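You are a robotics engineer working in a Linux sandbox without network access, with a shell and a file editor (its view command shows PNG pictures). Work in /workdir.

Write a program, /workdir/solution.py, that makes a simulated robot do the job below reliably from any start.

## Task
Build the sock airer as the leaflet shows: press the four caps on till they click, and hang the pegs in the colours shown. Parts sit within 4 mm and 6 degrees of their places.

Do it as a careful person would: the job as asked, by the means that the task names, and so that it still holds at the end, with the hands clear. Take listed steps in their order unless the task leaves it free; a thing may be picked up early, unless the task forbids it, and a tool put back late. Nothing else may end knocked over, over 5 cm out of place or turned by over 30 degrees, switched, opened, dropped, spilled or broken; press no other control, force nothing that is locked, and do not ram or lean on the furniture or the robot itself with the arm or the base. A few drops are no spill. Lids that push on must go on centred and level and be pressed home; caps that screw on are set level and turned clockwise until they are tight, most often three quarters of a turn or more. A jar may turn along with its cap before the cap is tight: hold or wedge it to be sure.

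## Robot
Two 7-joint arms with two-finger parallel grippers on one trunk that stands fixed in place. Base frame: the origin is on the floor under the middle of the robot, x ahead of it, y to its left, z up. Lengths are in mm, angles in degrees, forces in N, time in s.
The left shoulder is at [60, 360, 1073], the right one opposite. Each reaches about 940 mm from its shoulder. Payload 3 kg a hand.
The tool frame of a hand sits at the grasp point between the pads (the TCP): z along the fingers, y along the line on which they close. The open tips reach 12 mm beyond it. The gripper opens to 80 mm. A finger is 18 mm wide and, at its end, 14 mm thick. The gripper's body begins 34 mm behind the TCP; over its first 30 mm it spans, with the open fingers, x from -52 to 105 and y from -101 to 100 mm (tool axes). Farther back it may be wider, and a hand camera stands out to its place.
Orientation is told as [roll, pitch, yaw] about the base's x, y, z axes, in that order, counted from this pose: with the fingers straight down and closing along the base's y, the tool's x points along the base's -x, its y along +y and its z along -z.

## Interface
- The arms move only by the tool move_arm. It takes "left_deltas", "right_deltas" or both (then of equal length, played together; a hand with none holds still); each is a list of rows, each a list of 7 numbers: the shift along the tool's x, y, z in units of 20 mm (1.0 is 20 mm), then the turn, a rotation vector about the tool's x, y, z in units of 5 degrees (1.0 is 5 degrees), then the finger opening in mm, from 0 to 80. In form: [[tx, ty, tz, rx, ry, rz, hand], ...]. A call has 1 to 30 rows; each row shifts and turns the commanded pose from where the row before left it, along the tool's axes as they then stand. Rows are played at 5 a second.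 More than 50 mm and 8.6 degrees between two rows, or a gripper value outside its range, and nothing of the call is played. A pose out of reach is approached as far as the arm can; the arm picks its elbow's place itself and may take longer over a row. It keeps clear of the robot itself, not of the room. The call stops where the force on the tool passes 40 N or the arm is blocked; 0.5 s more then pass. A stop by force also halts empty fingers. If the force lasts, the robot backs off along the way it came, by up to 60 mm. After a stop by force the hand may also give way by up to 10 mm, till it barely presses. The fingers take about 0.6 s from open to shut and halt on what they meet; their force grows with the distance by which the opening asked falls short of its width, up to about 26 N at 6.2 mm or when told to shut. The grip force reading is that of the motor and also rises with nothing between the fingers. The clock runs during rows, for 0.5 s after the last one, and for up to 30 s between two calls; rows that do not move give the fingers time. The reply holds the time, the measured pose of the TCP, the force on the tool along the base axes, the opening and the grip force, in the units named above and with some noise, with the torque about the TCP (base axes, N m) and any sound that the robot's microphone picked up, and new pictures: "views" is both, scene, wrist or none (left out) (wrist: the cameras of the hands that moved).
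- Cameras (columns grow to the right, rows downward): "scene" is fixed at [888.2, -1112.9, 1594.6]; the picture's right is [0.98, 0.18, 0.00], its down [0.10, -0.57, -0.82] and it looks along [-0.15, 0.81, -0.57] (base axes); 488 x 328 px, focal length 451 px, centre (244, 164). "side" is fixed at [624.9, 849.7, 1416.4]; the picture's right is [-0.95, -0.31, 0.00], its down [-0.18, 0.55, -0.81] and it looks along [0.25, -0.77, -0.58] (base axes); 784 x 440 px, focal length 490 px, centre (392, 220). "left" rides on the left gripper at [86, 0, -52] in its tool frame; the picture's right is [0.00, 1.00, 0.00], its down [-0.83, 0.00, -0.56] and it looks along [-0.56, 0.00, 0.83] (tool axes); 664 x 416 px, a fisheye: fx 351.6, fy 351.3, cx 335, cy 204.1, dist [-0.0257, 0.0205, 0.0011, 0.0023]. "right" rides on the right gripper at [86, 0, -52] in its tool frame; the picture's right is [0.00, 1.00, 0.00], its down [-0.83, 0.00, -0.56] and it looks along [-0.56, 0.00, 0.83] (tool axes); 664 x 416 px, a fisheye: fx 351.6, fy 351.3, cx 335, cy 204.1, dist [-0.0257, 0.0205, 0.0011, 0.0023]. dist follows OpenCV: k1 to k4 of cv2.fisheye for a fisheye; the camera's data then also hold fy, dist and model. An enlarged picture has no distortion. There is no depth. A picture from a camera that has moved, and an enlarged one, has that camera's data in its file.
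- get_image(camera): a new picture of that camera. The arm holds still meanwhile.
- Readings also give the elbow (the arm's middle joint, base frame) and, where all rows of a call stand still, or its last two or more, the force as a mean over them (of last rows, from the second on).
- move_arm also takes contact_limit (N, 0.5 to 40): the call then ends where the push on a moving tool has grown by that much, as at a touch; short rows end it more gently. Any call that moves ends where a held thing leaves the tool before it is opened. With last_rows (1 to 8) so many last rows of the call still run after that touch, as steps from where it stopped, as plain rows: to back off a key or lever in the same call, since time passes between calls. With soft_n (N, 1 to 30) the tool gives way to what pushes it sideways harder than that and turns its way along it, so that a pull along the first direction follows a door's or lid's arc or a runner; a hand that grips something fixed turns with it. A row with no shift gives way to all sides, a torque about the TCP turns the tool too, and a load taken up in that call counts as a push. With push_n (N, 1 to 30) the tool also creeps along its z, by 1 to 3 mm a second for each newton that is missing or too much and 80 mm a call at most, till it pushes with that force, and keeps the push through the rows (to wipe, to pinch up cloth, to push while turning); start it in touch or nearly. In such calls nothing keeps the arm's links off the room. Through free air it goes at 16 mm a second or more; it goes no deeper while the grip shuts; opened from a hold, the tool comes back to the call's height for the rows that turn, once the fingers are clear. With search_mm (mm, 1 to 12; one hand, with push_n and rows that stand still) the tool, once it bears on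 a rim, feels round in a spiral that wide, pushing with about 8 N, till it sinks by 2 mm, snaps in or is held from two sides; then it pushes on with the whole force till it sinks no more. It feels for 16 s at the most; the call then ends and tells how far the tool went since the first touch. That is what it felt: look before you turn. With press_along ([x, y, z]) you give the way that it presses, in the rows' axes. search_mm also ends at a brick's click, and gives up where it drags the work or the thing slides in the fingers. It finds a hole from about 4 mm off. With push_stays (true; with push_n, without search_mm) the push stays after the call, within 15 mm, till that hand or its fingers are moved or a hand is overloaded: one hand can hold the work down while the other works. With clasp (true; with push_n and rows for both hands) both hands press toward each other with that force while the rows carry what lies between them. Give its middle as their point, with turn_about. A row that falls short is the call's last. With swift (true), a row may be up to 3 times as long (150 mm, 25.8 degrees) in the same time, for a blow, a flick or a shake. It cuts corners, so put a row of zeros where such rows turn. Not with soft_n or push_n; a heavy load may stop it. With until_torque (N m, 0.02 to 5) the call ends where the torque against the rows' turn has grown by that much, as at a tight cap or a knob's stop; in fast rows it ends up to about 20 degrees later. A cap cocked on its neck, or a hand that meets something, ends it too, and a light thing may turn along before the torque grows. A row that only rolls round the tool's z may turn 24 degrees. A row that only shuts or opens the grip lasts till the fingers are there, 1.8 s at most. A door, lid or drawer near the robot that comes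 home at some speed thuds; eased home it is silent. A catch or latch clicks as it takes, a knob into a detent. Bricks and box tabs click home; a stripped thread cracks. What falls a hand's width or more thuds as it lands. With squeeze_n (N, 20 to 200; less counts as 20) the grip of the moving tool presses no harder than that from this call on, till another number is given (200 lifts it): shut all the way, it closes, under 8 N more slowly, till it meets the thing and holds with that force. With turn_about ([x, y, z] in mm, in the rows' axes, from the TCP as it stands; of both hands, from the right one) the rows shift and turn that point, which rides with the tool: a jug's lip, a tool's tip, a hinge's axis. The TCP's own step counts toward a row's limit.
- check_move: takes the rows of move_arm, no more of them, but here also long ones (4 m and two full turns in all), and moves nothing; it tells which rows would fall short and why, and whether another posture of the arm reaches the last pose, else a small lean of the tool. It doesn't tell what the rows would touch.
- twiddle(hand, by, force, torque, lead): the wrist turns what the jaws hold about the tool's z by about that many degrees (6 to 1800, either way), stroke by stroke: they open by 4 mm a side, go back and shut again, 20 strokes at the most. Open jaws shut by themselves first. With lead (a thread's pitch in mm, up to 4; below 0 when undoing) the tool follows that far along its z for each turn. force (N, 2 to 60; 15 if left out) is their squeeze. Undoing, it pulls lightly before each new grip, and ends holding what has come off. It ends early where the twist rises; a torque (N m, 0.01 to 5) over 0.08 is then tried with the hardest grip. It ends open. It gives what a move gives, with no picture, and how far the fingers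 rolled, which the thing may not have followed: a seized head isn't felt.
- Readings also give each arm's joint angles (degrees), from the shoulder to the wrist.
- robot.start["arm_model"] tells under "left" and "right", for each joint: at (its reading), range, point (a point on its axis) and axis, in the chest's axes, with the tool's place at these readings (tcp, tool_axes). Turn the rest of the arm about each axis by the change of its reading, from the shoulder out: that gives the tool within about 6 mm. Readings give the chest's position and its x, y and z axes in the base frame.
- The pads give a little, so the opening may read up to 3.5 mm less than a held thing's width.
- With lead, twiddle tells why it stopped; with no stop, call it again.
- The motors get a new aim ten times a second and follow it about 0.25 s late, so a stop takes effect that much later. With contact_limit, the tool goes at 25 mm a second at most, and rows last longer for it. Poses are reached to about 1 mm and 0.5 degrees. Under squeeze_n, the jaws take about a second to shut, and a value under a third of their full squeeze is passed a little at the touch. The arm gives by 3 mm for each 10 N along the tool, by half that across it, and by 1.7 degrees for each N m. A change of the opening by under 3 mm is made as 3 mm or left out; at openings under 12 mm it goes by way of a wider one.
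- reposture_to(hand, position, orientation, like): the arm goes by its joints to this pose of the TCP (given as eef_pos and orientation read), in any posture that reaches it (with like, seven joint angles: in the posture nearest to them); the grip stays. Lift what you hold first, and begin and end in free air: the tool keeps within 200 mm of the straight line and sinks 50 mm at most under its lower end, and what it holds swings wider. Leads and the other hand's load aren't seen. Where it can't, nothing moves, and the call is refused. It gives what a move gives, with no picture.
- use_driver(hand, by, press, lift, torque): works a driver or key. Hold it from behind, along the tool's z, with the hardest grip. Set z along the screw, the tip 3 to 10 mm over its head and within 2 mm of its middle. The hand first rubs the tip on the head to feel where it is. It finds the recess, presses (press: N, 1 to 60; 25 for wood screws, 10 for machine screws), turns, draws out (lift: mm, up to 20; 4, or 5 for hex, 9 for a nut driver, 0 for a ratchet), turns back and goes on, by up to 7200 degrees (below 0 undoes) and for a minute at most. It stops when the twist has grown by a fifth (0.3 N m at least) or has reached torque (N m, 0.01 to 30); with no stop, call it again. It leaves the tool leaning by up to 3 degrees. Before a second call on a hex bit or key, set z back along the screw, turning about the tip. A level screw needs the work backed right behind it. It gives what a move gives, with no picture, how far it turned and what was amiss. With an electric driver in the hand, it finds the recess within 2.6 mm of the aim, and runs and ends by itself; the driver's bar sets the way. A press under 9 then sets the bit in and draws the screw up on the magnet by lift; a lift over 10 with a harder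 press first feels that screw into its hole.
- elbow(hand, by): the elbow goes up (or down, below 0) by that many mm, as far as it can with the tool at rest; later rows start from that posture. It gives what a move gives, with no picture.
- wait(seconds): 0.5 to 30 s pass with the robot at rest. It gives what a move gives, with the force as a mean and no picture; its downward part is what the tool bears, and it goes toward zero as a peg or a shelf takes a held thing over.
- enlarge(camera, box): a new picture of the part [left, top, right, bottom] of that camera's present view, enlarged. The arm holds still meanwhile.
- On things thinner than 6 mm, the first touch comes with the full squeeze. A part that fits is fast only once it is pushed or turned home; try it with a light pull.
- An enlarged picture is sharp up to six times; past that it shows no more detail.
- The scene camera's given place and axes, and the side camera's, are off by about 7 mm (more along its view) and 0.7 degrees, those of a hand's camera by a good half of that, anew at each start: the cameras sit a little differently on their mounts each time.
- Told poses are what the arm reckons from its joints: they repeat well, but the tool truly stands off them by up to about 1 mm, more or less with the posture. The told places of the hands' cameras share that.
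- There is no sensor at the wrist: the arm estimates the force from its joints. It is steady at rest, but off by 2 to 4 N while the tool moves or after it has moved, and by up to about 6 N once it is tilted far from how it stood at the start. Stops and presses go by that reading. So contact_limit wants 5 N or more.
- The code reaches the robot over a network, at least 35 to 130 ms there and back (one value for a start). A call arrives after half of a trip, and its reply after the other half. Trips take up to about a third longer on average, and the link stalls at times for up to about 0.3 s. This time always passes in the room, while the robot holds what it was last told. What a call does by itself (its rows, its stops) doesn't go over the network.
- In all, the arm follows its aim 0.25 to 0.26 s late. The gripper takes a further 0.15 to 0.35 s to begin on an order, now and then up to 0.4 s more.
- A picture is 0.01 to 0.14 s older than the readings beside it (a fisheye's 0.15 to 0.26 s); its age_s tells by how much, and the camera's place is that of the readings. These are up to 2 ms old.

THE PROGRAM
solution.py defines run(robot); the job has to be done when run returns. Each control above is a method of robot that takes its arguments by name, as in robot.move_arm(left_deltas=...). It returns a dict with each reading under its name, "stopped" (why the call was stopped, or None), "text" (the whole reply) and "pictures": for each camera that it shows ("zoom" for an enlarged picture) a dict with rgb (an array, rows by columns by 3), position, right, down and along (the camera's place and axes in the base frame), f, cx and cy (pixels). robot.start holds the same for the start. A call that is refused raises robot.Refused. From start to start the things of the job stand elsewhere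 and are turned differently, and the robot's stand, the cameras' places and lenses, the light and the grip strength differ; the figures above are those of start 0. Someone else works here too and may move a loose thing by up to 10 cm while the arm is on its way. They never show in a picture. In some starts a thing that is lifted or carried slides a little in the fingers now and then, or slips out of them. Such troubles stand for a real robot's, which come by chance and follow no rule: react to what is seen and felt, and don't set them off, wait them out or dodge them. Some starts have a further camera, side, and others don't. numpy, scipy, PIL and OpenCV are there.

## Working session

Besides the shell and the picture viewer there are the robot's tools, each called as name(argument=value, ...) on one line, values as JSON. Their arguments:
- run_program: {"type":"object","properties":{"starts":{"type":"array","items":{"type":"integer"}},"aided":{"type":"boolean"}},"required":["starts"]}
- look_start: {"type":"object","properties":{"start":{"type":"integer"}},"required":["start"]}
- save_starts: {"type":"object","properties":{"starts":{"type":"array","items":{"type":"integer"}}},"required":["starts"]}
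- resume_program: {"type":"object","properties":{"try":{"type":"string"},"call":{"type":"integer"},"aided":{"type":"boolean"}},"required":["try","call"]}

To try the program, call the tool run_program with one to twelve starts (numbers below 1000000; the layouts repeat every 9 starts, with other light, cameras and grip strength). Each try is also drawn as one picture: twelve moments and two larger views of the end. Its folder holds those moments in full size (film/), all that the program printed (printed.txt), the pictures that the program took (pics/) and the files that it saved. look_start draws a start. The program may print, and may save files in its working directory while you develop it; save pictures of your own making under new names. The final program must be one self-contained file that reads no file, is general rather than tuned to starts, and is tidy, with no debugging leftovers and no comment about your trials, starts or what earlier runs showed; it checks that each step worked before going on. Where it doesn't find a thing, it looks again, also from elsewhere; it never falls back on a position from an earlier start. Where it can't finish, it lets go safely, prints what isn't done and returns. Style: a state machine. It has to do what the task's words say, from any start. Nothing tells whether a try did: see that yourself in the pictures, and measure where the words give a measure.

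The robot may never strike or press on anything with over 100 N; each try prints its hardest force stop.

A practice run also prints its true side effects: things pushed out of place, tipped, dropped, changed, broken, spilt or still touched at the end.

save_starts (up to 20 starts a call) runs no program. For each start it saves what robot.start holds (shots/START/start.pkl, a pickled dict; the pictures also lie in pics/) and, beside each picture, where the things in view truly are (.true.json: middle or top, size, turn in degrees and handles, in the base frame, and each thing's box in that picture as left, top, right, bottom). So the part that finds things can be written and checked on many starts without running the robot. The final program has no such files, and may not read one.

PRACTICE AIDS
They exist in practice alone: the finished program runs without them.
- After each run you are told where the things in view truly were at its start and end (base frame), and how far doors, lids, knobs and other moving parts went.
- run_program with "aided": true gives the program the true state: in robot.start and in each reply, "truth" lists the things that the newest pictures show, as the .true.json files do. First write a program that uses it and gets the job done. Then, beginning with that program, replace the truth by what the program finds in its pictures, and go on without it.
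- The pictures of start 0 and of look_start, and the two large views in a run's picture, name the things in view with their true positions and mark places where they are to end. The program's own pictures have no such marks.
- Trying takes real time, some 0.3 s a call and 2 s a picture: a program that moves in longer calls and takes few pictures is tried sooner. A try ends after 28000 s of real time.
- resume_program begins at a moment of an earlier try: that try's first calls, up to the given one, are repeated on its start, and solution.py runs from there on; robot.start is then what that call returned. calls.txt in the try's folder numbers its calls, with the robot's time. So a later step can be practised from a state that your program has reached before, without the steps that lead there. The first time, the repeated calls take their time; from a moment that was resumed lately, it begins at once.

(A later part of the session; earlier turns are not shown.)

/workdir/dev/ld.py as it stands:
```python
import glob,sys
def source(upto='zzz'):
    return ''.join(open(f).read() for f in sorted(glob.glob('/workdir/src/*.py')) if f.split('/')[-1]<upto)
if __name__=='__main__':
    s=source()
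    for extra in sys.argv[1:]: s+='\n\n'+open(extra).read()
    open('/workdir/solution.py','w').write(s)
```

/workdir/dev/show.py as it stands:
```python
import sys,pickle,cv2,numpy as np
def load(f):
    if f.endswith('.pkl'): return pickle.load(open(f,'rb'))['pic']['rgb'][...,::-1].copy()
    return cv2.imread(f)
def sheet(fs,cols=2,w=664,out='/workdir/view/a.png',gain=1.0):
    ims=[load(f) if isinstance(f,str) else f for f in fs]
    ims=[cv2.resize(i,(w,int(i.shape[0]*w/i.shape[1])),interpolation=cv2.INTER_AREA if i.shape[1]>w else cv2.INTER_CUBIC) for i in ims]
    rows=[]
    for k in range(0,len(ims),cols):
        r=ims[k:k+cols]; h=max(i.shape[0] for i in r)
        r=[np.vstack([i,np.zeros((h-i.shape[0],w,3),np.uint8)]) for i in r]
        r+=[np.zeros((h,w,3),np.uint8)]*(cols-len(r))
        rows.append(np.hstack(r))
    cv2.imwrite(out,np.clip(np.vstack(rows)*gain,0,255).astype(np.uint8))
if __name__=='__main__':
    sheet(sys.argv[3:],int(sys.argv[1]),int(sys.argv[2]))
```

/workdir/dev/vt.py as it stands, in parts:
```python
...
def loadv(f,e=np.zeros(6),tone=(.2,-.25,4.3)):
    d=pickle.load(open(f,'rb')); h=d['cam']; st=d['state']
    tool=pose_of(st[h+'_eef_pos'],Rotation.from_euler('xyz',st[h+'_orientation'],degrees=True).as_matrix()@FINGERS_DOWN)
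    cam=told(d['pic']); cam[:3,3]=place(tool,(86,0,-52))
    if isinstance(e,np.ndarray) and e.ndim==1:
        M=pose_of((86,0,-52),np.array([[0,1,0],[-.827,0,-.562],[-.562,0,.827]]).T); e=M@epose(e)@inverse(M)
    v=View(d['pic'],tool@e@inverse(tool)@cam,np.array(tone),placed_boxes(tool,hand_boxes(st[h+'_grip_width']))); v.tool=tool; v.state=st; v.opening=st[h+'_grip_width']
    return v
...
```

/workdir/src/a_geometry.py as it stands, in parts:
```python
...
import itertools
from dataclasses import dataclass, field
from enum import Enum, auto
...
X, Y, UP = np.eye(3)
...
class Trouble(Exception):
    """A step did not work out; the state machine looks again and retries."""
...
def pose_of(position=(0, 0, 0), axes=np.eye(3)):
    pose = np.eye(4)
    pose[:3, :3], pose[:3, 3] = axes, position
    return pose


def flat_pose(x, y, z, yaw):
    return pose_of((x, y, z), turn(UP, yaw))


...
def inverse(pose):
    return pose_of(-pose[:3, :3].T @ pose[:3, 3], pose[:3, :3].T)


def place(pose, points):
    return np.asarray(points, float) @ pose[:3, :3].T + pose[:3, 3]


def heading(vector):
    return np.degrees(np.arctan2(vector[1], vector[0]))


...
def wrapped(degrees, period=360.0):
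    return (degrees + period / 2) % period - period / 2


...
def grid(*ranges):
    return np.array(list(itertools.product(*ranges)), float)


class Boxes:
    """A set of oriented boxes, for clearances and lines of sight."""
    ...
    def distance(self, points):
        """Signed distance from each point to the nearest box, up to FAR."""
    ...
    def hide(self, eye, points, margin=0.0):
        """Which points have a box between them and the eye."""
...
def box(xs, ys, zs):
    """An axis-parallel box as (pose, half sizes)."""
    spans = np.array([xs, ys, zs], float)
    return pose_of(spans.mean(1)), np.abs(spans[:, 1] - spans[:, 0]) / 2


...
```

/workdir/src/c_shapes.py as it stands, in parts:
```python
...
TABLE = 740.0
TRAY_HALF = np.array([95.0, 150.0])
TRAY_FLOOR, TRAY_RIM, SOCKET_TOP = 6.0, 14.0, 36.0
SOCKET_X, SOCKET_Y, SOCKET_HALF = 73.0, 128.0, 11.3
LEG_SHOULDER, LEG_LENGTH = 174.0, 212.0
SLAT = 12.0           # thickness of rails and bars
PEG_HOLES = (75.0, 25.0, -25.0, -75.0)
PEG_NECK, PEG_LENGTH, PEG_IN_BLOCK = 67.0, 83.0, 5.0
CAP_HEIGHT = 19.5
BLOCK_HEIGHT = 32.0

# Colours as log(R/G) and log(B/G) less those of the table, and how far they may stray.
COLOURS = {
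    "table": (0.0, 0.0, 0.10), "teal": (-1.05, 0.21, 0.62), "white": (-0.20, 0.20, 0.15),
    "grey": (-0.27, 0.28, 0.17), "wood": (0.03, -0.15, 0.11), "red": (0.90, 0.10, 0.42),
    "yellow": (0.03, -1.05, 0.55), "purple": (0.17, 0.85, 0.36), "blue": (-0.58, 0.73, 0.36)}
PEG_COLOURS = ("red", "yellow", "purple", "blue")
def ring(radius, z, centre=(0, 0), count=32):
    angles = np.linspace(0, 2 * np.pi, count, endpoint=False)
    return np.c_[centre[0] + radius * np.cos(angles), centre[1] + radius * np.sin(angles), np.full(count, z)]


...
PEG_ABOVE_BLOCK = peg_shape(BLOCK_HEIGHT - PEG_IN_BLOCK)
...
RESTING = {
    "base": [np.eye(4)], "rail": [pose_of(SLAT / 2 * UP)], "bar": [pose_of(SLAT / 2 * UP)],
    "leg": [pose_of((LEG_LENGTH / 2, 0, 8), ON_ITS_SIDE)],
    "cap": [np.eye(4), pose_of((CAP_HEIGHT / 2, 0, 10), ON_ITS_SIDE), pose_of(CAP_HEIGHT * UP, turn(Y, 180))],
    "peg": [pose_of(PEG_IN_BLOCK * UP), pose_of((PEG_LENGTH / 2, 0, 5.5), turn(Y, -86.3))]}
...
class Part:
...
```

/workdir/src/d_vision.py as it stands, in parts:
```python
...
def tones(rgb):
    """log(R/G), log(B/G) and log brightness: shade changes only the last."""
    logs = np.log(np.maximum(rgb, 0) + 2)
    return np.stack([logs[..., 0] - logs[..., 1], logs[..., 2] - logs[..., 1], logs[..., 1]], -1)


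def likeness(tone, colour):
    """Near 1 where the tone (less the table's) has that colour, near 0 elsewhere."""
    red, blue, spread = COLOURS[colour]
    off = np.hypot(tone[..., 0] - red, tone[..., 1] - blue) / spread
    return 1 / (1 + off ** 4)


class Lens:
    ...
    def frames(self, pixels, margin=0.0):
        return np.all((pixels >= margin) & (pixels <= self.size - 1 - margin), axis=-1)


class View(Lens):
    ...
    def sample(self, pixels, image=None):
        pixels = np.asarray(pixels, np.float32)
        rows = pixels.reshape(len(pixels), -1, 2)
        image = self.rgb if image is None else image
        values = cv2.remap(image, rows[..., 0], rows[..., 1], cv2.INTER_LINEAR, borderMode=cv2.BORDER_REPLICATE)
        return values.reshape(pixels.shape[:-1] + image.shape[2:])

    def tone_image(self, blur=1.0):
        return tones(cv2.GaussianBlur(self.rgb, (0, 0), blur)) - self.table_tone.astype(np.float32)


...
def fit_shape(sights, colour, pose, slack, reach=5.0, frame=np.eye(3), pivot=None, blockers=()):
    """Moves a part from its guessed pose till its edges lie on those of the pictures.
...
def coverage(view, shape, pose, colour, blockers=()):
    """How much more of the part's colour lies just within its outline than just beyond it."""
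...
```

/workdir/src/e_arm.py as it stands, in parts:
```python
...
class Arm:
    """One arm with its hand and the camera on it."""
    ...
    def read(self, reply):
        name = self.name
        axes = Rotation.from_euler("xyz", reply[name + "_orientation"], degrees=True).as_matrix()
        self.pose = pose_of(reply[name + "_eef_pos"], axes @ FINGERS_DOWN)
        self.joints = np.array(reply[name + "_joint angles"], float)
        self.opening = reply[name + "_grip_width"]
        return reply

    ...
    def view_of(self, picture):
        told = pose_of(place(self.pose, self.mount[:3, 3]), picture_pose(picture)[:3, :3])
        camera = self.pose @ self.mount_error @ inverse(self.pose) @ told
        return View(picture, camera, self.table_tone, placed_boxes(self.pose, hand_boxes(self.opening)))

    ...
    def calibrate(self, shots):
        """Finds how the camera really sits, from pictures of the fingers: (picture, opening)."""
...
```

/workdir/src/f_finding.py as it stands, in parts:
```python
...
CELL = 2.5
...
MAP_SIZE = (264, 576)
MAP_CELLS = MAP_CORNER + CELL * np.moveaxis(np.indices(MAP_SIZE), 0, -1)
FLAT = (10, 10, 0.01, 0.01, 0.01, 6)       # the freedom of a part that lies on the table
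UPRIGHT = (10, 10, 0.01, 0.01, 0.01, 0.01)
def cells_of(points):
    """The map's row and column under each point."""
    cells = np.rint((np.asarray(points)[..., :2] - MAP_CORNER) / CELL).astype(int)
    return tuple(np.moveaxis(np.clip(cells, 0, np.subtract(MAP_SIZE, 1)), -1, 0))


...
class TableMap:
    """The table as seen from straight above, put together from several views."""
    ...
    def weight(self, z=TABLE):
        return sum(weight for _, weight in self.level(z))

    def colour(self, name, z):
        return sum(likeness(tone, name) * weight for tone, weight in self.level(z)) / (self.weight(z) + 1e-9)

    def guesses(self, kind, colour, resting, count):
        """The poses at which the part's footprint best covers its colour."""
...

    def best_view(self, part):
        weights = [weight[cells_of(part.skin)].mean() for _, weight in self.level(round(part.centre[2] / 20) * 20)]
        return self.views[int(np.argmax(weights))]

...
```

View /workdir/view/a.png

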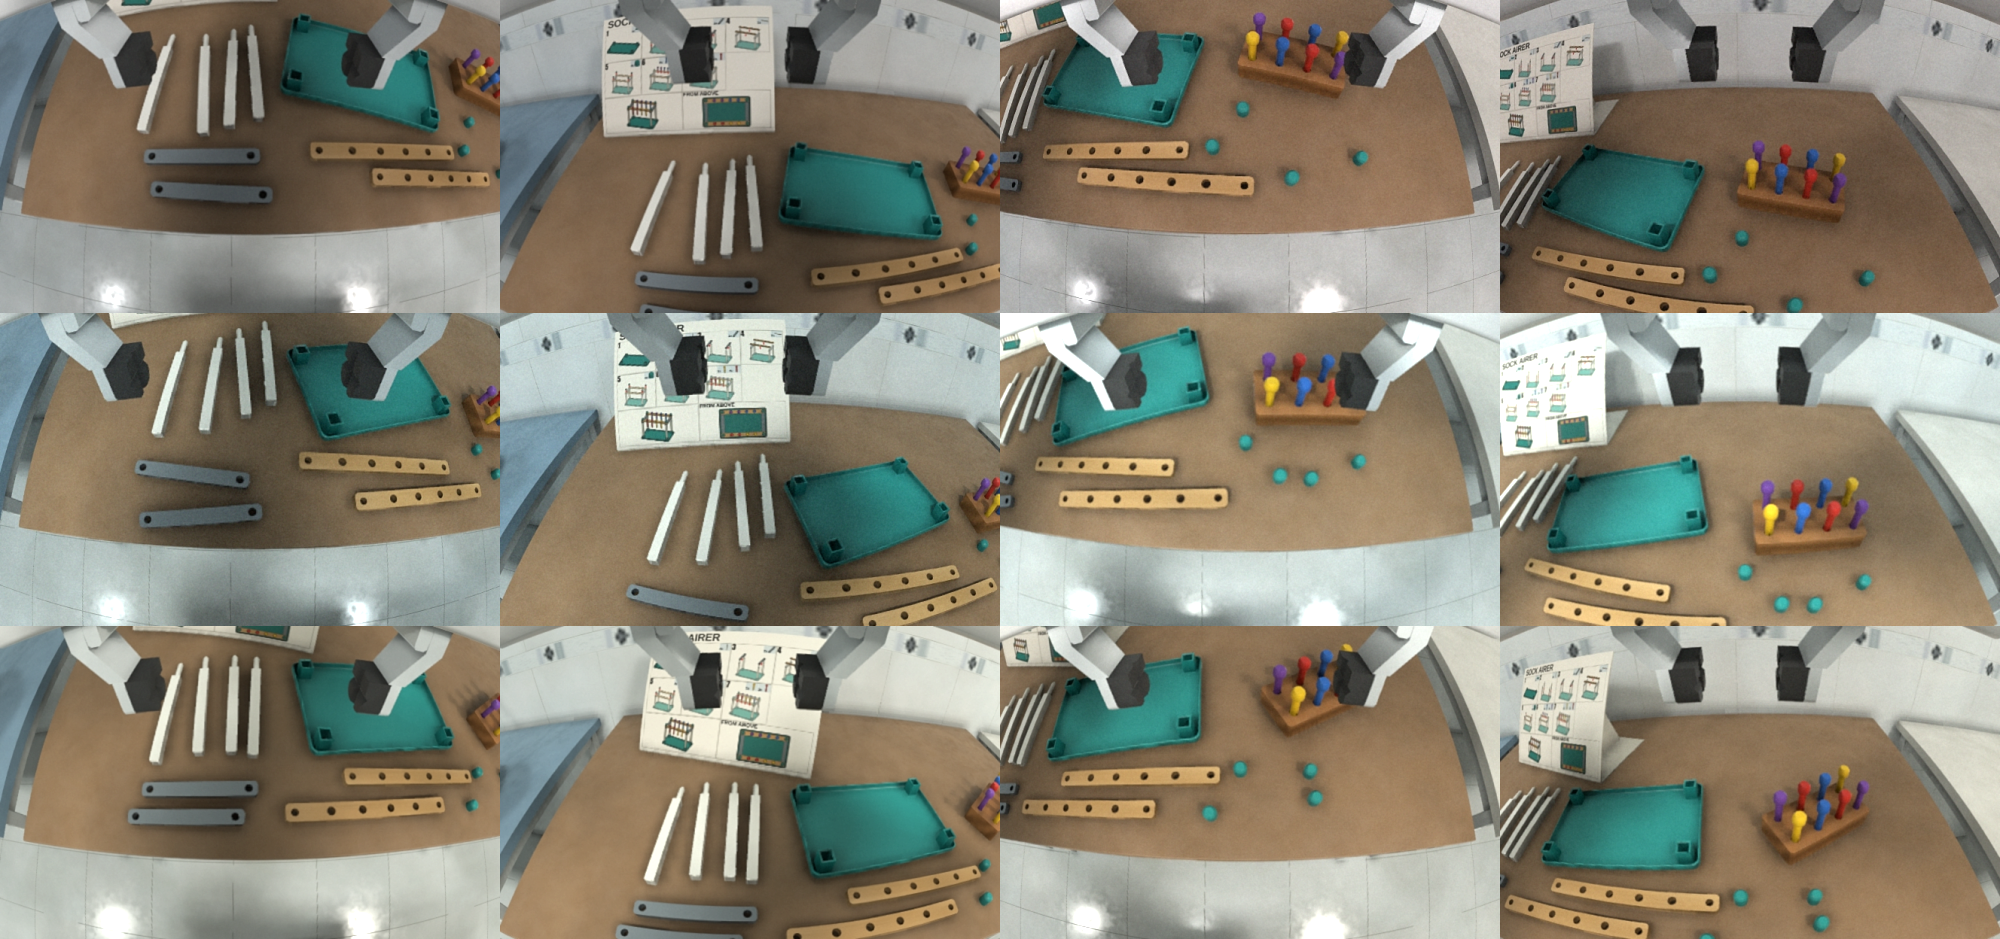

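```bash
cd /workdir/dev; python3 - <<'E'
import pickle,cv2,numpy as np
from show import sheet
ims=[]
for n in('leaf0','leaf1'):
    d=pickle.load(open('/workdir/runs/003_start0/%s.pkl'%n,'rb')); p=d['pic']; print({k:(v if k!='rgb' else v.shape) for k,v in p.items()})
    ims.append(p['rgb'][::-1,::-1,::-1].copy())
sheet(ims,2,800)
E
ls /workdir/runs/003_start0/pics
```

```text
{'position': array([ 699.6,  300.6, 1082.1]), 'right': array([0.0041, 1.    , 0.0024]), 'down': array([ 0.4379, -0.004 ,  0.899 ]), 'along': array([ 0.899 , -0.0026, -0.4379]), 'f': 351.6, 'cx': 335.0, 'cy': 204.1, 'fy': 351.3, 'dist': array([-0.0257,  0.0205,  0.0011,  0.0023]), 'model': 'fisheye', 'age_s': 0.184, 'rgb': (416, 664, 3)}
{'position': array([ 699.5,  300.8, 1081.9]), 'right': array([0.0036, 1.    , 0.0025]), 'down': array([ 0.4373, -0.0038,  0.8993]), 'along': array([ 0.8993, -0.0022, -0.4373]), 'f': 579.2, 'cx': 331.8, 'cy': 282.8, 'age_s': 0.16, 'rgb': (664, 664, 3)}
000_left.json
000_left.png
000_right.json
000_right.png
000_scene.json
000_scene.png
000_side.json
000_side.png
002_left.json
002_left.png
003_zoom.json
003_zoom.png
006_left.json
006_left.png
007_zoom.json
007_zoom.png
010_left.json
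010_left.png
012_left.json
012_left.png
013_scene.json
013_scene.png
014_zoom.json
014_zoom.png
015_side.json
015_side.png
016_zoom.json
016_zoom.png
019_right.json
019_right.png
```

View /workdir/view/a.png

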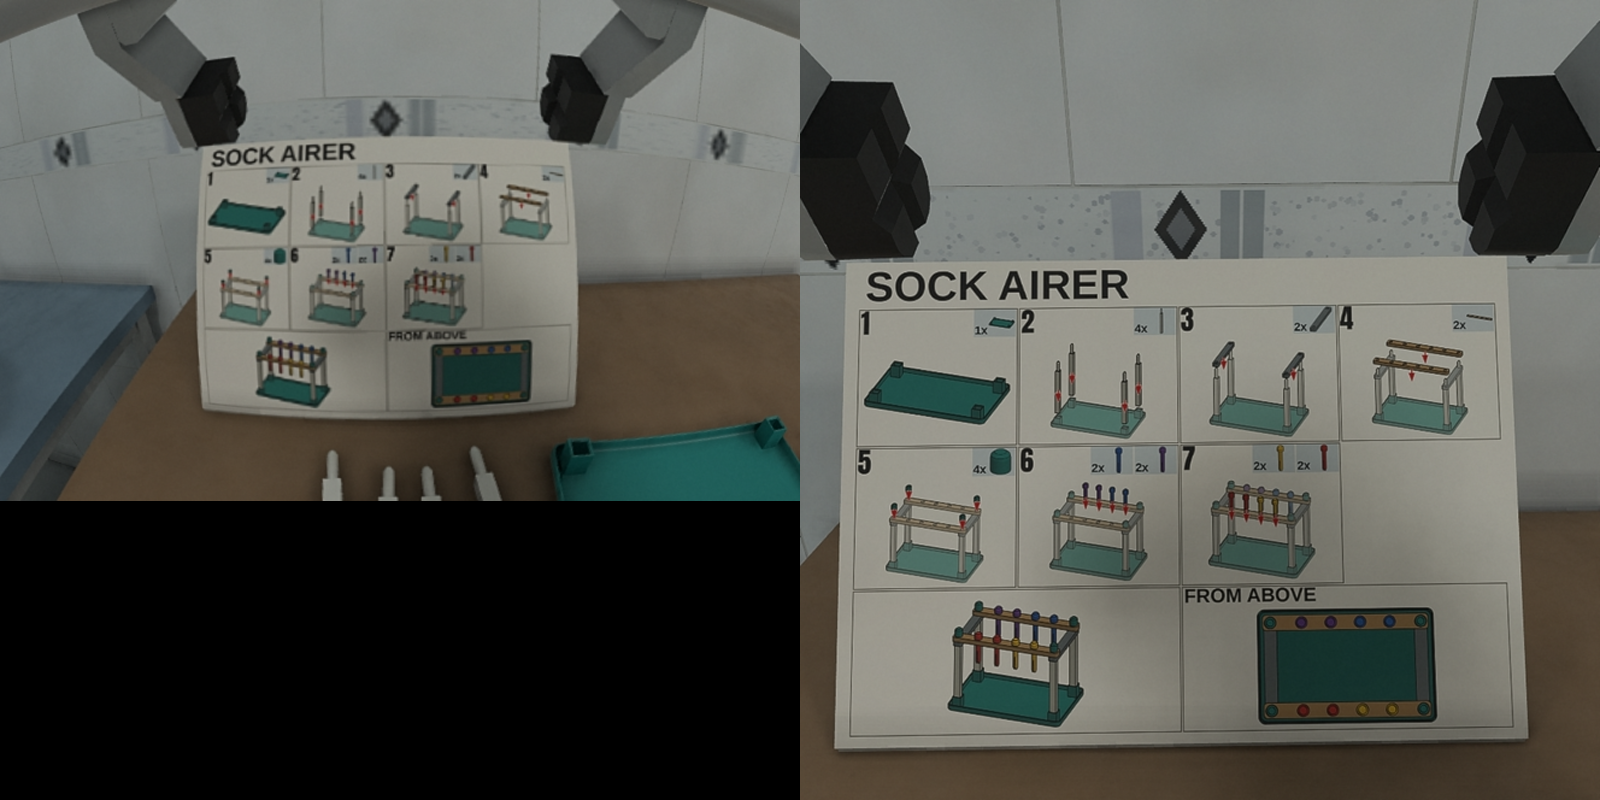

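```bash
cd /workdir; python3 - <<'E'
import re
s=open('src/f_finding.py').read()
s=s[:s.index("    def best_view(self, part):")]
s+='''    def sight_weights(self, part):
        """How well each view shows the part."""
        level = self.level(round(part.centre[2] / 20) * 20)
        return np.array([weight[cells_of(part.skin)].mean() for _, weight in level])

    def examine(self, part, reach=7.0):
        """Fits the part in its best view, and marks how sure it is, from 0 to 1."""
        weights = self.sight_weights(part)
        fit = refit(part, self.views[int(np.argmax(weights))], reach, self.blockers)
        part.pose = fit.pose
        covers = [coverage(view, visible_shape(part), part.pose, part.colour, self.blockers) for view in self.views]
        return (fit.support + np.sqrt(weights) @ covers / (np.sqrt(weights).sum() + 1e-9)) / 2

    def find(self, kind, colour, count, resting):
        """Parts of this kind with their marks; false ones may be among them."""
        parts = [Part(kind, colour, guess) for guess in self.guesses(kind, colour, resting, count + 3)]
        return [(part, self.examine(part)) for part in parts]

    def ground(self):
        """How far each cell is from the table's edge or an unknown thing, and boxes round the big things."""
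        seen = self.weight() > 1e-3
        bare = opened(seen & (self.colour("table", TABLE) > 0.3), 9)
        count, labels, stats, _ = cv2.connectedComponentsWithStats(opened(bare | ~seen, 5))
        if count < 2 or not bare.any():
            raise Trouble("the table is not in view")
        bare &= labels == np.bincount(labels[bare > 0]).argmax()
        table = cv2.fillConvexPoly(np.zeros(MAP_SIZE, np.uint8), cv2.convexHull(cv2.findNonZero(bare)), 1)
        unknown = opened(table & seen & ~bare, 7)
        count, labels, stats, _ = cv2.connectedComponentsWithStats(opened(unknown, 21))
        walls = []
        for label in np.flatnonzero(stats[1:, cv2.CC_STAT_AREA] * CELL ** 2 > 25000) + 1:
            cells = MAP_CELLS[labels == label]
            for y in np.arange(cells[:, 1].min(), cells[:, 1].max(), 50):
                xs = cells[np.abs(cells[:, 1] - y - 25) <= 25, 0]
                walls.append(box((xs.min(), xs.max() + 100), (y, y + 50), (TABLE, TABLE + LEAFLET_HEIGHT)))
        return CELL * cv2.distanceTransform(table & ~unknown, cv2.DIST_L2, 5), walls


def opened(mask, size):
    return cv2.morphologyEx(mask.astype(np.uint8), cv2.MORPH_OPEN, np.ones((size, size), np.uint8))


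def commonest_tone(view):
    """The tone that most of the table has in this view."""
    points = grid(np.arange(600, 960, 8), np.arange(-550, 550, 8), (TABLE,))
    pixels = view.pixels(points)
    found = tones(view.sample(pixels[view.frames(pixels) & ~Boxes(view.hand).hide(view.eye, points, 2)]))
    tone = np.median(found, axis=0)
    for _ in range(3):
        tone = np.median(found[np.linalg.norm(found[:, :2] - tone[:2], axis=1) < 0.15], axis=0)
    return tone


def visible_shape(part):
    return PEG_ABOVE_BLOCK if part.kind == "peg" and part.upright else part.shape


def refit(part, view, reach, blockers=()):
    """Fits a part that rests on the table or stands in the peg block."""
    slack = UPRIGHT if part.kind in ("cap", "peg") and abs(part.pose[2, 2]) > 0.9 else FLAT
    return fit_shape([(view, visible_shape(part))], part.colour, part.pose, slack, reach, blockers=blockers)


def overlap(a, b):
    """The larger share of either part that lies in the other."""
    return max(np.mean(Boxes(p.boxes).distance(q.skin) < 3) for p, q in ((a, b), (b, a)))


def block_round(pegs):
    """The peg block, as a box round the pegs that stand in it."""
    centre, size, yaw = cv2.minAreaRect(np.array([peg.pose[:2, 3] for peg in pegs], np.float32))
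    half = np.r_[np.array(size) / 2 + BLOCK_MARGIN, BLOCK_HEIGHT / 2]
    return [(flat_pose(*centre, TABLE + BLOCK_HEIGHT / 2, yaw), half)]


# --------------------------------------------------------------------------
# Reading the leaflet
# --------------------------------------------------------------------------

def plan_windows(view):
    """Windows round the teal patches on paper, the largest first: one is the plan from above."""
    tone = view.tone_image()
    paper = likeness(tone, "white") > 0.3
    _, _, stats, _ = cv2.connectedComponentsWithStats(opened(likeness(tone, "teal") > 0.5, 3))
    windows = []
    for left, top, width, height, area in sorted(stats[1:], key=lambda row: -row[4]):
        middle, half = np.array([left + width / 2, top + height / 2]), 0.85 * max(width, height) + 8
        low, high = np.maximum(middle - half, 0).astype(int), np.minimum(middle + half, view.size).astype(int)
        if area > 80 and paper[low[1]:high[1], low[0]:high[0]].mean() > 0.3:
            windows.append((*low, *high))
    return windows[:3]


def read_plan(view):
    """Each bar's peg colours from left to right, if this view shows the plan; else None."""
    tone = view.tone_image(1.5)
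    inked = opened(tone[..., 2] < np.percentile(tone[..., 2], 85) - 0.35, 7)
    _, labels = cv2.connectedComponents(inked)
    label = labels[view.size[1] // 2, view.size[0] // 2]
    if not label:
        return None
    pixels = np.argwhere(labels == label)[::5, ::-1].astype(np.float32)
    rays = view.rays(pixels)
    up_and_left = np.c_[np.arcsin(rays[:, 2]), np.arctan2(rays[:, 1], rays[:, 0])]
    signs = grid((1, -1), (1, -1))
    corners = pixels[np.argmax(up_and_left / up_and_left.std(0) @ signs.T, axis=0)]
    onto = cv2.getPerspectiveTransform((signs * (TRAY_HALF - 3)).astype(np.float32), corners)

    def colour_at(x, y):
        spots = cv2.perspectiveTransform(ring(4, 0, (x, y), 8)[None, :, :2], onto)[0]
        found = np.median(view.sample(spots, tone), axis=0)
        return max(COLOURS, key=lambda name: likeness(found, name))

    rows = {row: [colour_at(x, y) for y in PEG_HOLES] for row, x in ROWS.items()}
    has_caps = all(colour_at(x, y) == "teal" for x, y in signs * (SOCKET_X, SOCKET_Y))
    return rows if has_caps and set(rows["far"] + rows["near"]) <= set(PEG_COLOURS) else None

'''
open('src/f_finding.py','w').write(s)
s=open('src/c_shapes.py').read()
s=s.replace("BLOCK_HEIGHT = 32.0\n","BLOCK_HEIGHT, BLOCK_MARGIN = 32.0, 28.0\nLEAFLET_HEIGHT = 270.0\nROWS = {\"far\": SOCKET_X, \"near\": -SOCKET_X}\nSIDES = {\"right\": -SOCKET_Y, \"left\": SOCKET_Y}\n")
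open('src/c_shapes.py','w').write(s)
E
cat > src/g_scene.py <<'E'

# --------------------------------------------------------------------------
# What is known about the table, and the leaflet's steps
# --------------------------------------------------------------------------

SURE = 0.5           # the least mark of a part that counts as found


@dataclass(eq=False)
class Job:
    """One part to be fitted."""
    name: str
    kind: str
    colour: str
    seat: np.ndarray     # where the part belongs, in the base's frame
    on: tuple = ()       # the jobs whose parts carry this one
    part: Part = None    # the part, once it is on
    done: bool = False
    setbacks: int = 0


def leaflet_jobs(peg_colours):
    """The leaflet's steps in order; peg_colours gives each bar's colours from left to right."""
    level = TRAY_FLOOR + LEG_SHOULDER
    legs = {(row, side): Job(f"{row} {side} leg", "leg", "white", pose_of((x, y, TRAY_FLOOR)))
            for side, y in SIDES.items() for row, x in ROWS.items()}
    rails = [Job(f"{side} rail", "rail", "grey", pose_of((0, y, level + SLAT / 2)),
                 (legs["far", side], legs["near", side])) for side, y in SIDES.items()]
    bars = {row: Job(f"{row} bar", "bar", "wood", flat_pose(x, 0, level + 1.5 * SLAT, 90),
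                     (legs[row, "left"], legs[row, "right"])) for row, x in ROWS.items()}
    caps = [Job(f"{row} {side} cap", "cap", "teal", pose_of((x, SIDES[side], level + 2 * SLAT)), (bars[row],))
            for row, x in ROWS.items() for side in ("left", "right")]
    pegs = [Job(f"{colour} peg {k + 1} of the {row} bar", "peg", colour,
                pose_of((x, y, level + 2 * SLAT - PEG_NECK)), (bars[row],))
            for row, x in ROWS.items() for k, (y, colour) in enumerate(zip(PEG_HOLES, peg_colours[row]))]
    return [*legs.values(), *rails, *bars.values(), *caps, *pegs]


class Scene:
    def __init__(self):
        self.base = None
        self.loose, self.jobs = [], []
        self.block, self.backdrop = [], []
        self.ground = np.zeros(MAP_SIZE)      # how far each cell is from the table's edge or an unknown thing

    @property
    def fitted(self):
        return [job.part for job in self.jobs if job.part]

    @property
    def airer(self):
        return [self.base] + self.fitted if self.base else []

    def boxes(self, *without):
        """All that stands on the table."""
        parts = [part for part in self.airer + self.loose if part not in without]
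        return self.block + self.backdrop + [item for part in parts for item in part.boxes]

    def parts_for(self, job):
        return [part for part in self.loose if (part.kind, part.colour) == (job.kind, job.colour)]

    def move_base(self, pose):
        change = pose @ inverse(self.base.pose)
        for part in self.airer:
            part.pose = change @ part.pose

    def goal(self, job, base=None):
        """Where the job's part has to go: as its supports stand, or on a base at that pose."""
        pose = (self.base.pose if base is None else base) @ job.seat
        if base is not None or not job.on or not all(support.part for support in job.on):
            return pose
        if len(job.on) == 1:
            bar = job.on[0].part.pose
            level = flat_pose(*bar[:2, 3], self.goal(job.on[0])[2, 3], heading(bar[:3, 0]))
            return level @ inverse(job.on[0].seat) @ job.seat
        pins = np.array([place(support.part.pose, (LEG_LENGTH - 6) * UP) for support in job.on])
        return flat_pose(*pins.mean(0)[:2], pose[2, 3], heading(pins[0] - pins[1]))

    def find_base(self, views):
        table = TableMap(views, [item for part in self.fitted for item in part.boxes])
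        found = table.find("base", "teal", 0, np.eye(4))
        if self.base:
            again = Part("base", "teal", self.base.pose)
            found.append((again, table.examine(again)))
        base, mark = max(found, key=lambda item: item[1], default=(None, 0))
        if mark < 0.4:
            raise Trouble("the base is not to be seen")
        yaw, before = heading(base.pose[:3, 0]), heading(self.base.pose[:3, 0]) if self.fitted else 0
        base.pose = flat_pose(*base.pose[:3, 3], before + wrapped(yaw - before, 180))
        self.base = self.base or base
        self.move_base(base.pose)

    def take_stock(self, views):
        """Finds the base and the loose parts anew; gives the kinds of those that are missing."""
        self.find_base(views)
        blockers = [item for part in self.airer for item in part.boxes]
        table = TableMap(views, blockers)
        wanted = Counter((job.kind, job.colour) for job in self.jobs if not job.part)
        self.loose = []
        for usual in (True, False):
            found = [item for (kind, colour), count in wanted.items() if count
                     for resting in (RESTING[kind][:1] if usual else RESTING[kind][1:])
                     for item in table.find(kind, colour, count, resting)]
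            for part, mark in sorted(found, key=lambda item: -item[1]):
                apart_from_all = all(overlap(part, other) < 0.3 for other in self.loose + self.airer)
                if mark > SURE and wanted[part.kind, part.colour] and apart_from_all:
                    wanted[part.kind, part.colour] -= 1
                    self.loose.append(part)
        self.locate_block()
        self.backdrop = []
        self.ground, self.backdrop = TableMap(views, [(pose, half + 3) for pose, half in self.boxes()]).ground()
        for part in [part for part in self.loose if self.ground[cells_of(part.centre)] == 0]:
            wanted[part.kind, part.colour] += 1
            self.loose.remove(part)
        return list(wanted.elements())

    def locate_block(self):
        pegs = [part for part in self.loose if part.kind == "peg" and part.upright]
        feet = np.array([peg.pose[:3, 3] for peg in pegs])
        if pegs and Boxes(self.block).distance(feet).max() > 0:
            self.block = block_round(pegs)

E
sed -i 's/^from dataclasses import dataclass, field/from collections import Counter\nfrom dataclasses import dataclass, field/; /linear_sum_assignment/d' src/a_geometry.py
cd dev; cat > s2.py <<'E'
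exec(open('vt.py').read())
import time
class FakeRobot:
    def __init__(s,st): s.start=st
COL={'far':('purple','purple','blue','blue'),'near':('red','red','yellow','yellow')}
def survey_views(k):
    d=pickle.load(open('/workdir/runs/009_start%d/survey.pkl'%k,'rb')); V=[]
    for h in('left','right'):
        a=Arm(FakeRobot(d['start']),h); ok=a.calibrate([(d[h,j]['pic'],d[h,j]['opening']) for j in (0,1)])
        for j in (0,1):
            a.pose,a.opening=d[h,j]['pose'],d[h,j]['opening']; v=a.view_of(d[h,j]['pic'])
            if j==0: a.table_tone=v.table_tone=commonest_tone(v)
            V.append(v)
    return d,V
if __name__=='__main__':
  ims=[]
  for k in (1,2,3):
    d,V=survey_views(k); S=Scene(); S.jobs=leaflet_jobs(COL); t=time.time()
    ex=TableMap.examine; marks={}
    def examine(s,p,reach=7.): m=ex(s,p,reach); marks[p]=m; return m
    TableMap.examine=examine
    print('missing',S.take_stock(V),'%.1fs'%(time.time()-t),plan_windows(V[1]),len(S.backdrop)); TableMap.examine=ex
    T=d['start']['truth']+(d['truth'] or [])
    def err(p): return min((np.linalg.norm(np.array(t['centre'])-p.centre) for t in T if p.kind in t['name'].split()[-1]),default=0)
    print(' | '.join('%s %.2f %.1f'%(p.kind,marks[p],err(p)) for p in S.airer+S.loose))
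    print('rejected',[(p.kind,round(m,2),round(err(p))) for p,m in marks.items() if p not in S.airer+S.loose and m>.35])
    im=cv2.applyColorMap(np.clip(S.ground*2,0,255).astype(np.uint8),cv2.COLORMAP_BONE)
    for pose,half in S.boxes():
        c=place(pose,grid(*[(-h,h) for h in half])); cv2.polylines(im,[cv2.convexHull(np.array(cells_of(c)).T[:,::-1].astype(np.int32))],True,(0,0,255))
    ims.append(im[::-1,::-1].copy())
  sheet(ims,2,900)
  v=loadv('/workdir/runs/003_start0/leaf0.pkl'); print(plan_windows(v))
E
python3 s2.py
```

```text
missing [] 5.3s [(np.int64(310), np.int64(215), np.int64(415), np.int64(320)), (np.int64(458), np.int64(310), np.int64(542), np.int64(394)), (np.int64(435), np.int64(213), np.int64(513), np.int64(291))] 9
base 0.81 0.8 | peg 0.95 44.7 | cap 0.95 0.0 | cap 0.95 0.0 | leg 0.94 2.5 | rail 0.90 2.3 | peg 0.89 1.2 | leg 0.89 2.3 | cap 0.89 0.0 | rail 0.88 1.8 | leg 0.88 2.5 | leg 0.87 2.1 | peg 0.87 1.4 | peg 0.81 1.6 | bar 0.79 1.6 | cap 0.79 0.0 | bar 0.77 1.6 | peg 0.73 1.9 | peg 0.62 1.8 | peg 0.61 2.3 | peg 0.60 2.9
rejected [('base', np.float64(0.4), 18), ('leg', np.float64(0.69), 7), ('leg', np.float64(0.73), 8), ('leg', np.float64(0.71), 9), ('leg', np.float64(0.7), 9), ('leg', np.float64(0.36), 955), ('leg', np.float64(0.42), 954), ('leg', np.float64(0.41), 224), ('leg', np.float64(0.51), 221), ('rail', np.float64(0.46), 153), ('rail', np.float64(0.48), 124), ('rail', np.float64(0.45), 166), ('bar', np.float64(0.53), 17)]
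missing [] 4.8s [(np.int64(290), np.int64(219), np.int64(391), np.int64(320)), (np.int64(444), np.int64(312), np.int64(525), np.int64(393)), (np.int64(412), np.int64(211), np.int64(496), np.int64(295))] 10
base 0.82 2.6 | peg 0.95 2.9 | cap 0.92 0.0 | peg 0.91 3.4 | peg 0.91 2.2 | peg 0.91 3.0 | peg 0.91 44.9 | rail 0.90 2.6 | leg 0.90 3.7 | rail 0.89 2.6 | leg 0.88 3.4 | peg 0.88 3.8 | peg 0.87 3.1 | cap 0.83 0.0 | cap 0.83 0.0 | bar 0.81 2.9 | cap 0.80 0.0 | peg 0.80 3.3 | bar 0.77 2.7 | leg 0.76 2.7 | leg 0.72 4.6
rejected [('base', np.float64(0.39), 77), ('leg', np.float64(0.66), 10), ('leg', np.float64(0.71), 13), ('leg', np.float64(0.56), 11), ('leg', np.float64(0.7), 11), ('leg', np.float64(0.46), 73), ('leg', np.float64(0.43), 66), ('leg', np.float64(0.38), 920), ('leg', np.float64(0.41), 919), ('rail', np.float64(0.45), 154), ('rail', np.float64(0.42), 154), ('rail', np.float64(0.51), 240), ('cap', np.float64(0.44), 0)]
missing [] 4.2s [(np.int64(259), np.int64(198), np.int64(369), np.int64(307)), (np.int64(389), np.int64(221), np.int64(466), np.int64(299)), (np.int64(314), np.int64(271), np.int64(370), np.int64(327))] 10
base 0.83 1.0 | peg 0.95 2.9 | peg 0.94 3.9 | cap 0.92 0.0 | peg 0.91 44.2 | leg 0.90 0.4 | rail 0.90 0.2 | leg 0.88 0.4 | rail 0.87 0.5 | peg 0.85 3.8 | leg 0.84 1.6 | cap 0.84 0.0 | cap 0.83 0.0 | bar 0.80 0.2 | leg 0.78 0.4 | peg 0.78 2.7 | peg 0.78 5.5 | bar 0.75 2.6 | peg 0.71 3.3 | peg 0.68 4.2 | cap 0.63 0.0
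rejected [('leg', np.float64(0.67), 6), ('leg', np.float64(0.72), 9), ('leg', np.float64(0.71), 8), ('leg', np.float64(0.6), 8), ('leg', np.float64(0.62), 66), ('leg', np.float64(0.61), 59), ('leg', np.float64(0.4), 167), ('leg', np.float64(0.38), 960), ('leg', np.float64(0.39), 959), ('rail', np.float64(0.47), 144), ('rail', np.float64(0.42), 144), ('rail', np.float64(0.45), 168), ('cap', np.float64(0.38), 0)]
[(np.int64(0), np.int64(0), np.int64(287), np.int64(218)), (np.int64(199), np.int64(41), np.int64(328), np.int64(169)), (np.int64(400), np.int64(176), np.int64(518), np.int64(294))]
```

View /workdir/view/a.png

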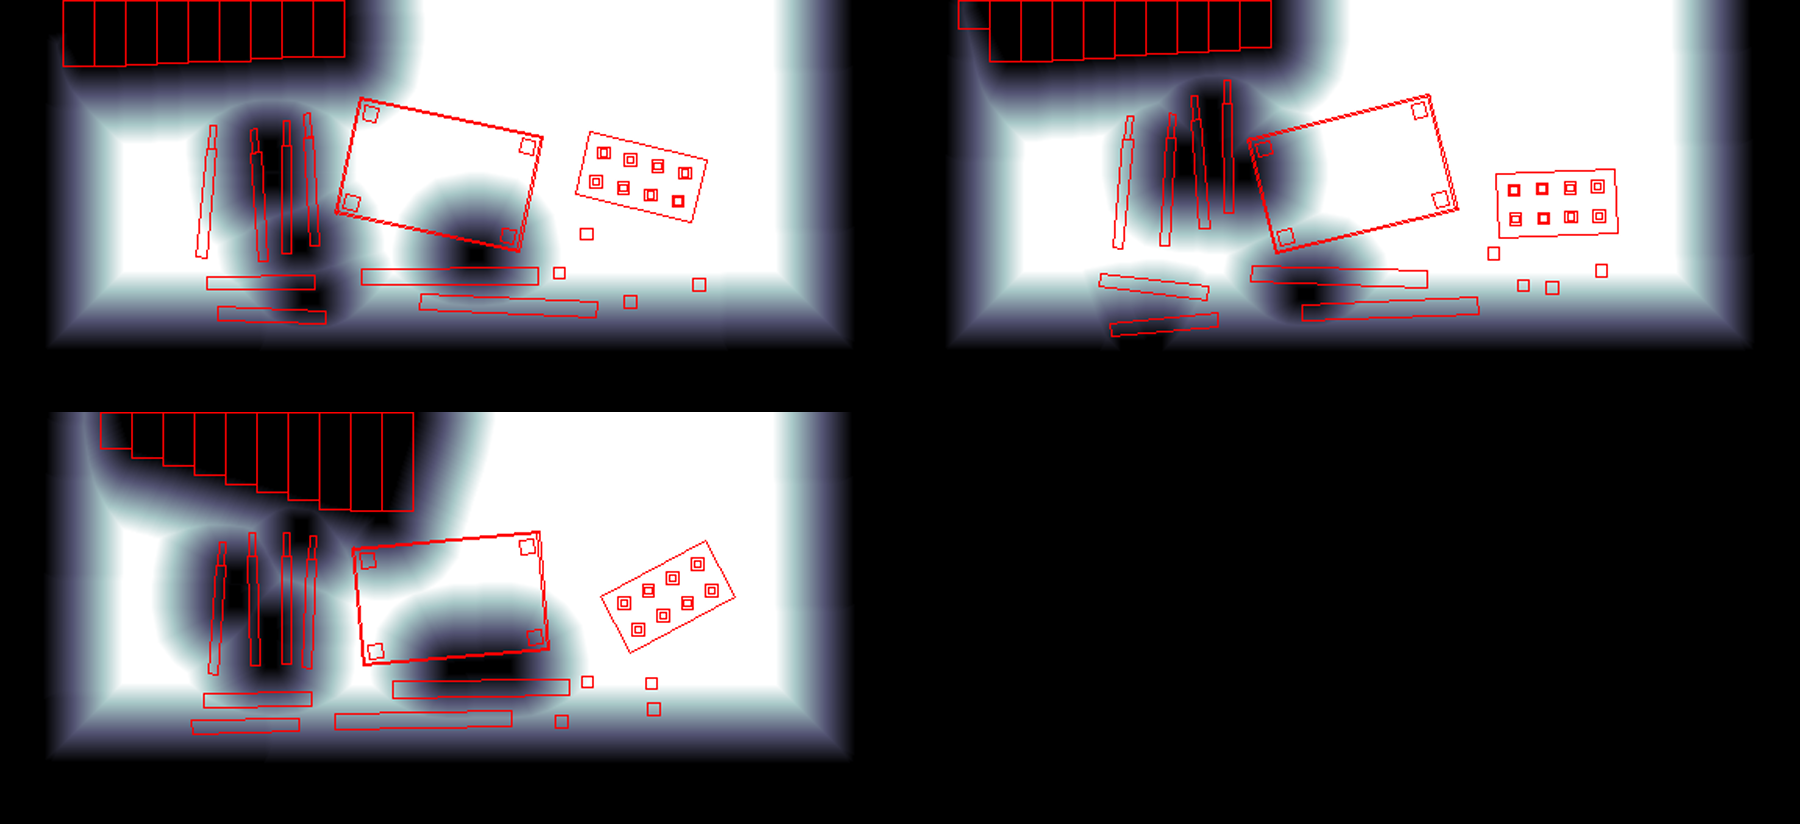

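```bash
cd /workdir; python3 - <<'E'
s=open('src/f_finding.py').read()
a=s.index("    def ground(self):"); b=s.index("def opened(")
s=s[:a]+'''    def ground(self):
        """How far each cell is from the table's edge or the leaflet, and boxes round the leaflet."""
        seen = self.weight() > 1e-3
        bare = opened(seen & (self.colour("table", TABLE) > 0.3), 9)
        if not bare.any():
            raise Trouble("the table is not in view")
        _, labels = cv2.connectedComponents(opened(bare | ~seen, 5))
        bare &= labels == np.bincount(labels[bare > 0]).argmax()
        table = cv2.fillConvexPoly(np.zeros(MAP_SIZE, np.uint8), cv2.convexHull(cv2.findNonZero(bare)), 1)
        light = sum(tone[..., 2] * weight for tone, weight in self.level(TABLE)) > 0
        _, labels, stats, _ = cv2.connectedComponentsWithStats(opened(table & seen & ~bare & light, 11))
        walls = []
        for label in np.flatnonzero(stats[1:, cv2.CC_STAT_AREA] * CELL ** 2 > 15000) + 1:
            cells = MAP_CELLS[labels == label]
            for y in np.arange(cells[:, 1].min(), cells[:, 1].max(), 50):
                xs = cells[np.abs(cells[:, 1] - y - 25) <= 25, 0]
                walls.append(box((xs.min(), xs.max() + 100), (y, y + 50), (TABLE, TABLE + LEAFLET_HEIGHT)))
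        to_walls = Boxes(walls).distance(np.dstack([MAP_CELLS, np.full(MAP_SIZE, TABLE + 50)]))
        return np.clip(to_walls, 0, CELL * cv2.distanceTransform(table, cv2.DIST_L2, 5)), walls


'''+s[b:]
open('src/f_finding.py','w').write(s)
s=open('src/g_scene.py').read()
s=s.replace("edge or an unknown thing","edge or the leaflet")
open('src/g_scene.py','w').write(s)
E
cd dev; sed -i "s/    print('rejected'.*/    print('legs',[[round(float(m),2) for q,m in marks.items() if q.kind=='leg' and np.linalg.norm(q.centre-p.centre)<25] for p in S.loose if p.kind=='leg'])/; /' | '.join/d" s2.py; python3 s2.py | cut -c1-200
```

```text
missing [] 4.5s [(np.int64(310), np.int64(215), np.int64(415), np.int64(320)), (np.int64(458), np.int64(310), np.int64(542), np.int64(394)), (np.int64(435), np.int64(213), np.int64(513), np.int64(291)
legs [[0.7, 0.94], [0.69, 0.89], [0.73, 0.88], [0.71, 0.87]]
missing [] 3.6s [(np.int64(290), np.int64(219), np.int64(391), np.int64(320)), (np.int64(444), np.int64(312), np.int64(525), np.int64(393)), (np.int64(412), np.int64(211), np.int64(496), np.int64(295)
legs [[0.71, 0.9], [0.7, 0.88], [0.56, 0.76], [0.66, 0.72]]
missing [] 3.6s [(np.int64(259), np.int64(198), np.int64(369), np.int64(307)), (np.int64(389), np.int64(221), np.int64(466), np.int64(299)), (np.int64(314), np.int64(271), np.int64(370), np.int64(327)
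legs [[0.72, 0.9], [0.71, 0.88], [0.6, 0.84], [0.67, 0.78]]
[(np.int64(0), np.int64(0), np.int64(287), np.int64(218)), (np.int64(199), np.int64(41), np.int64(328), np.int64(169)), (np.int64(400), np.int64(176), np.int64(518), np.int64(294))]
```

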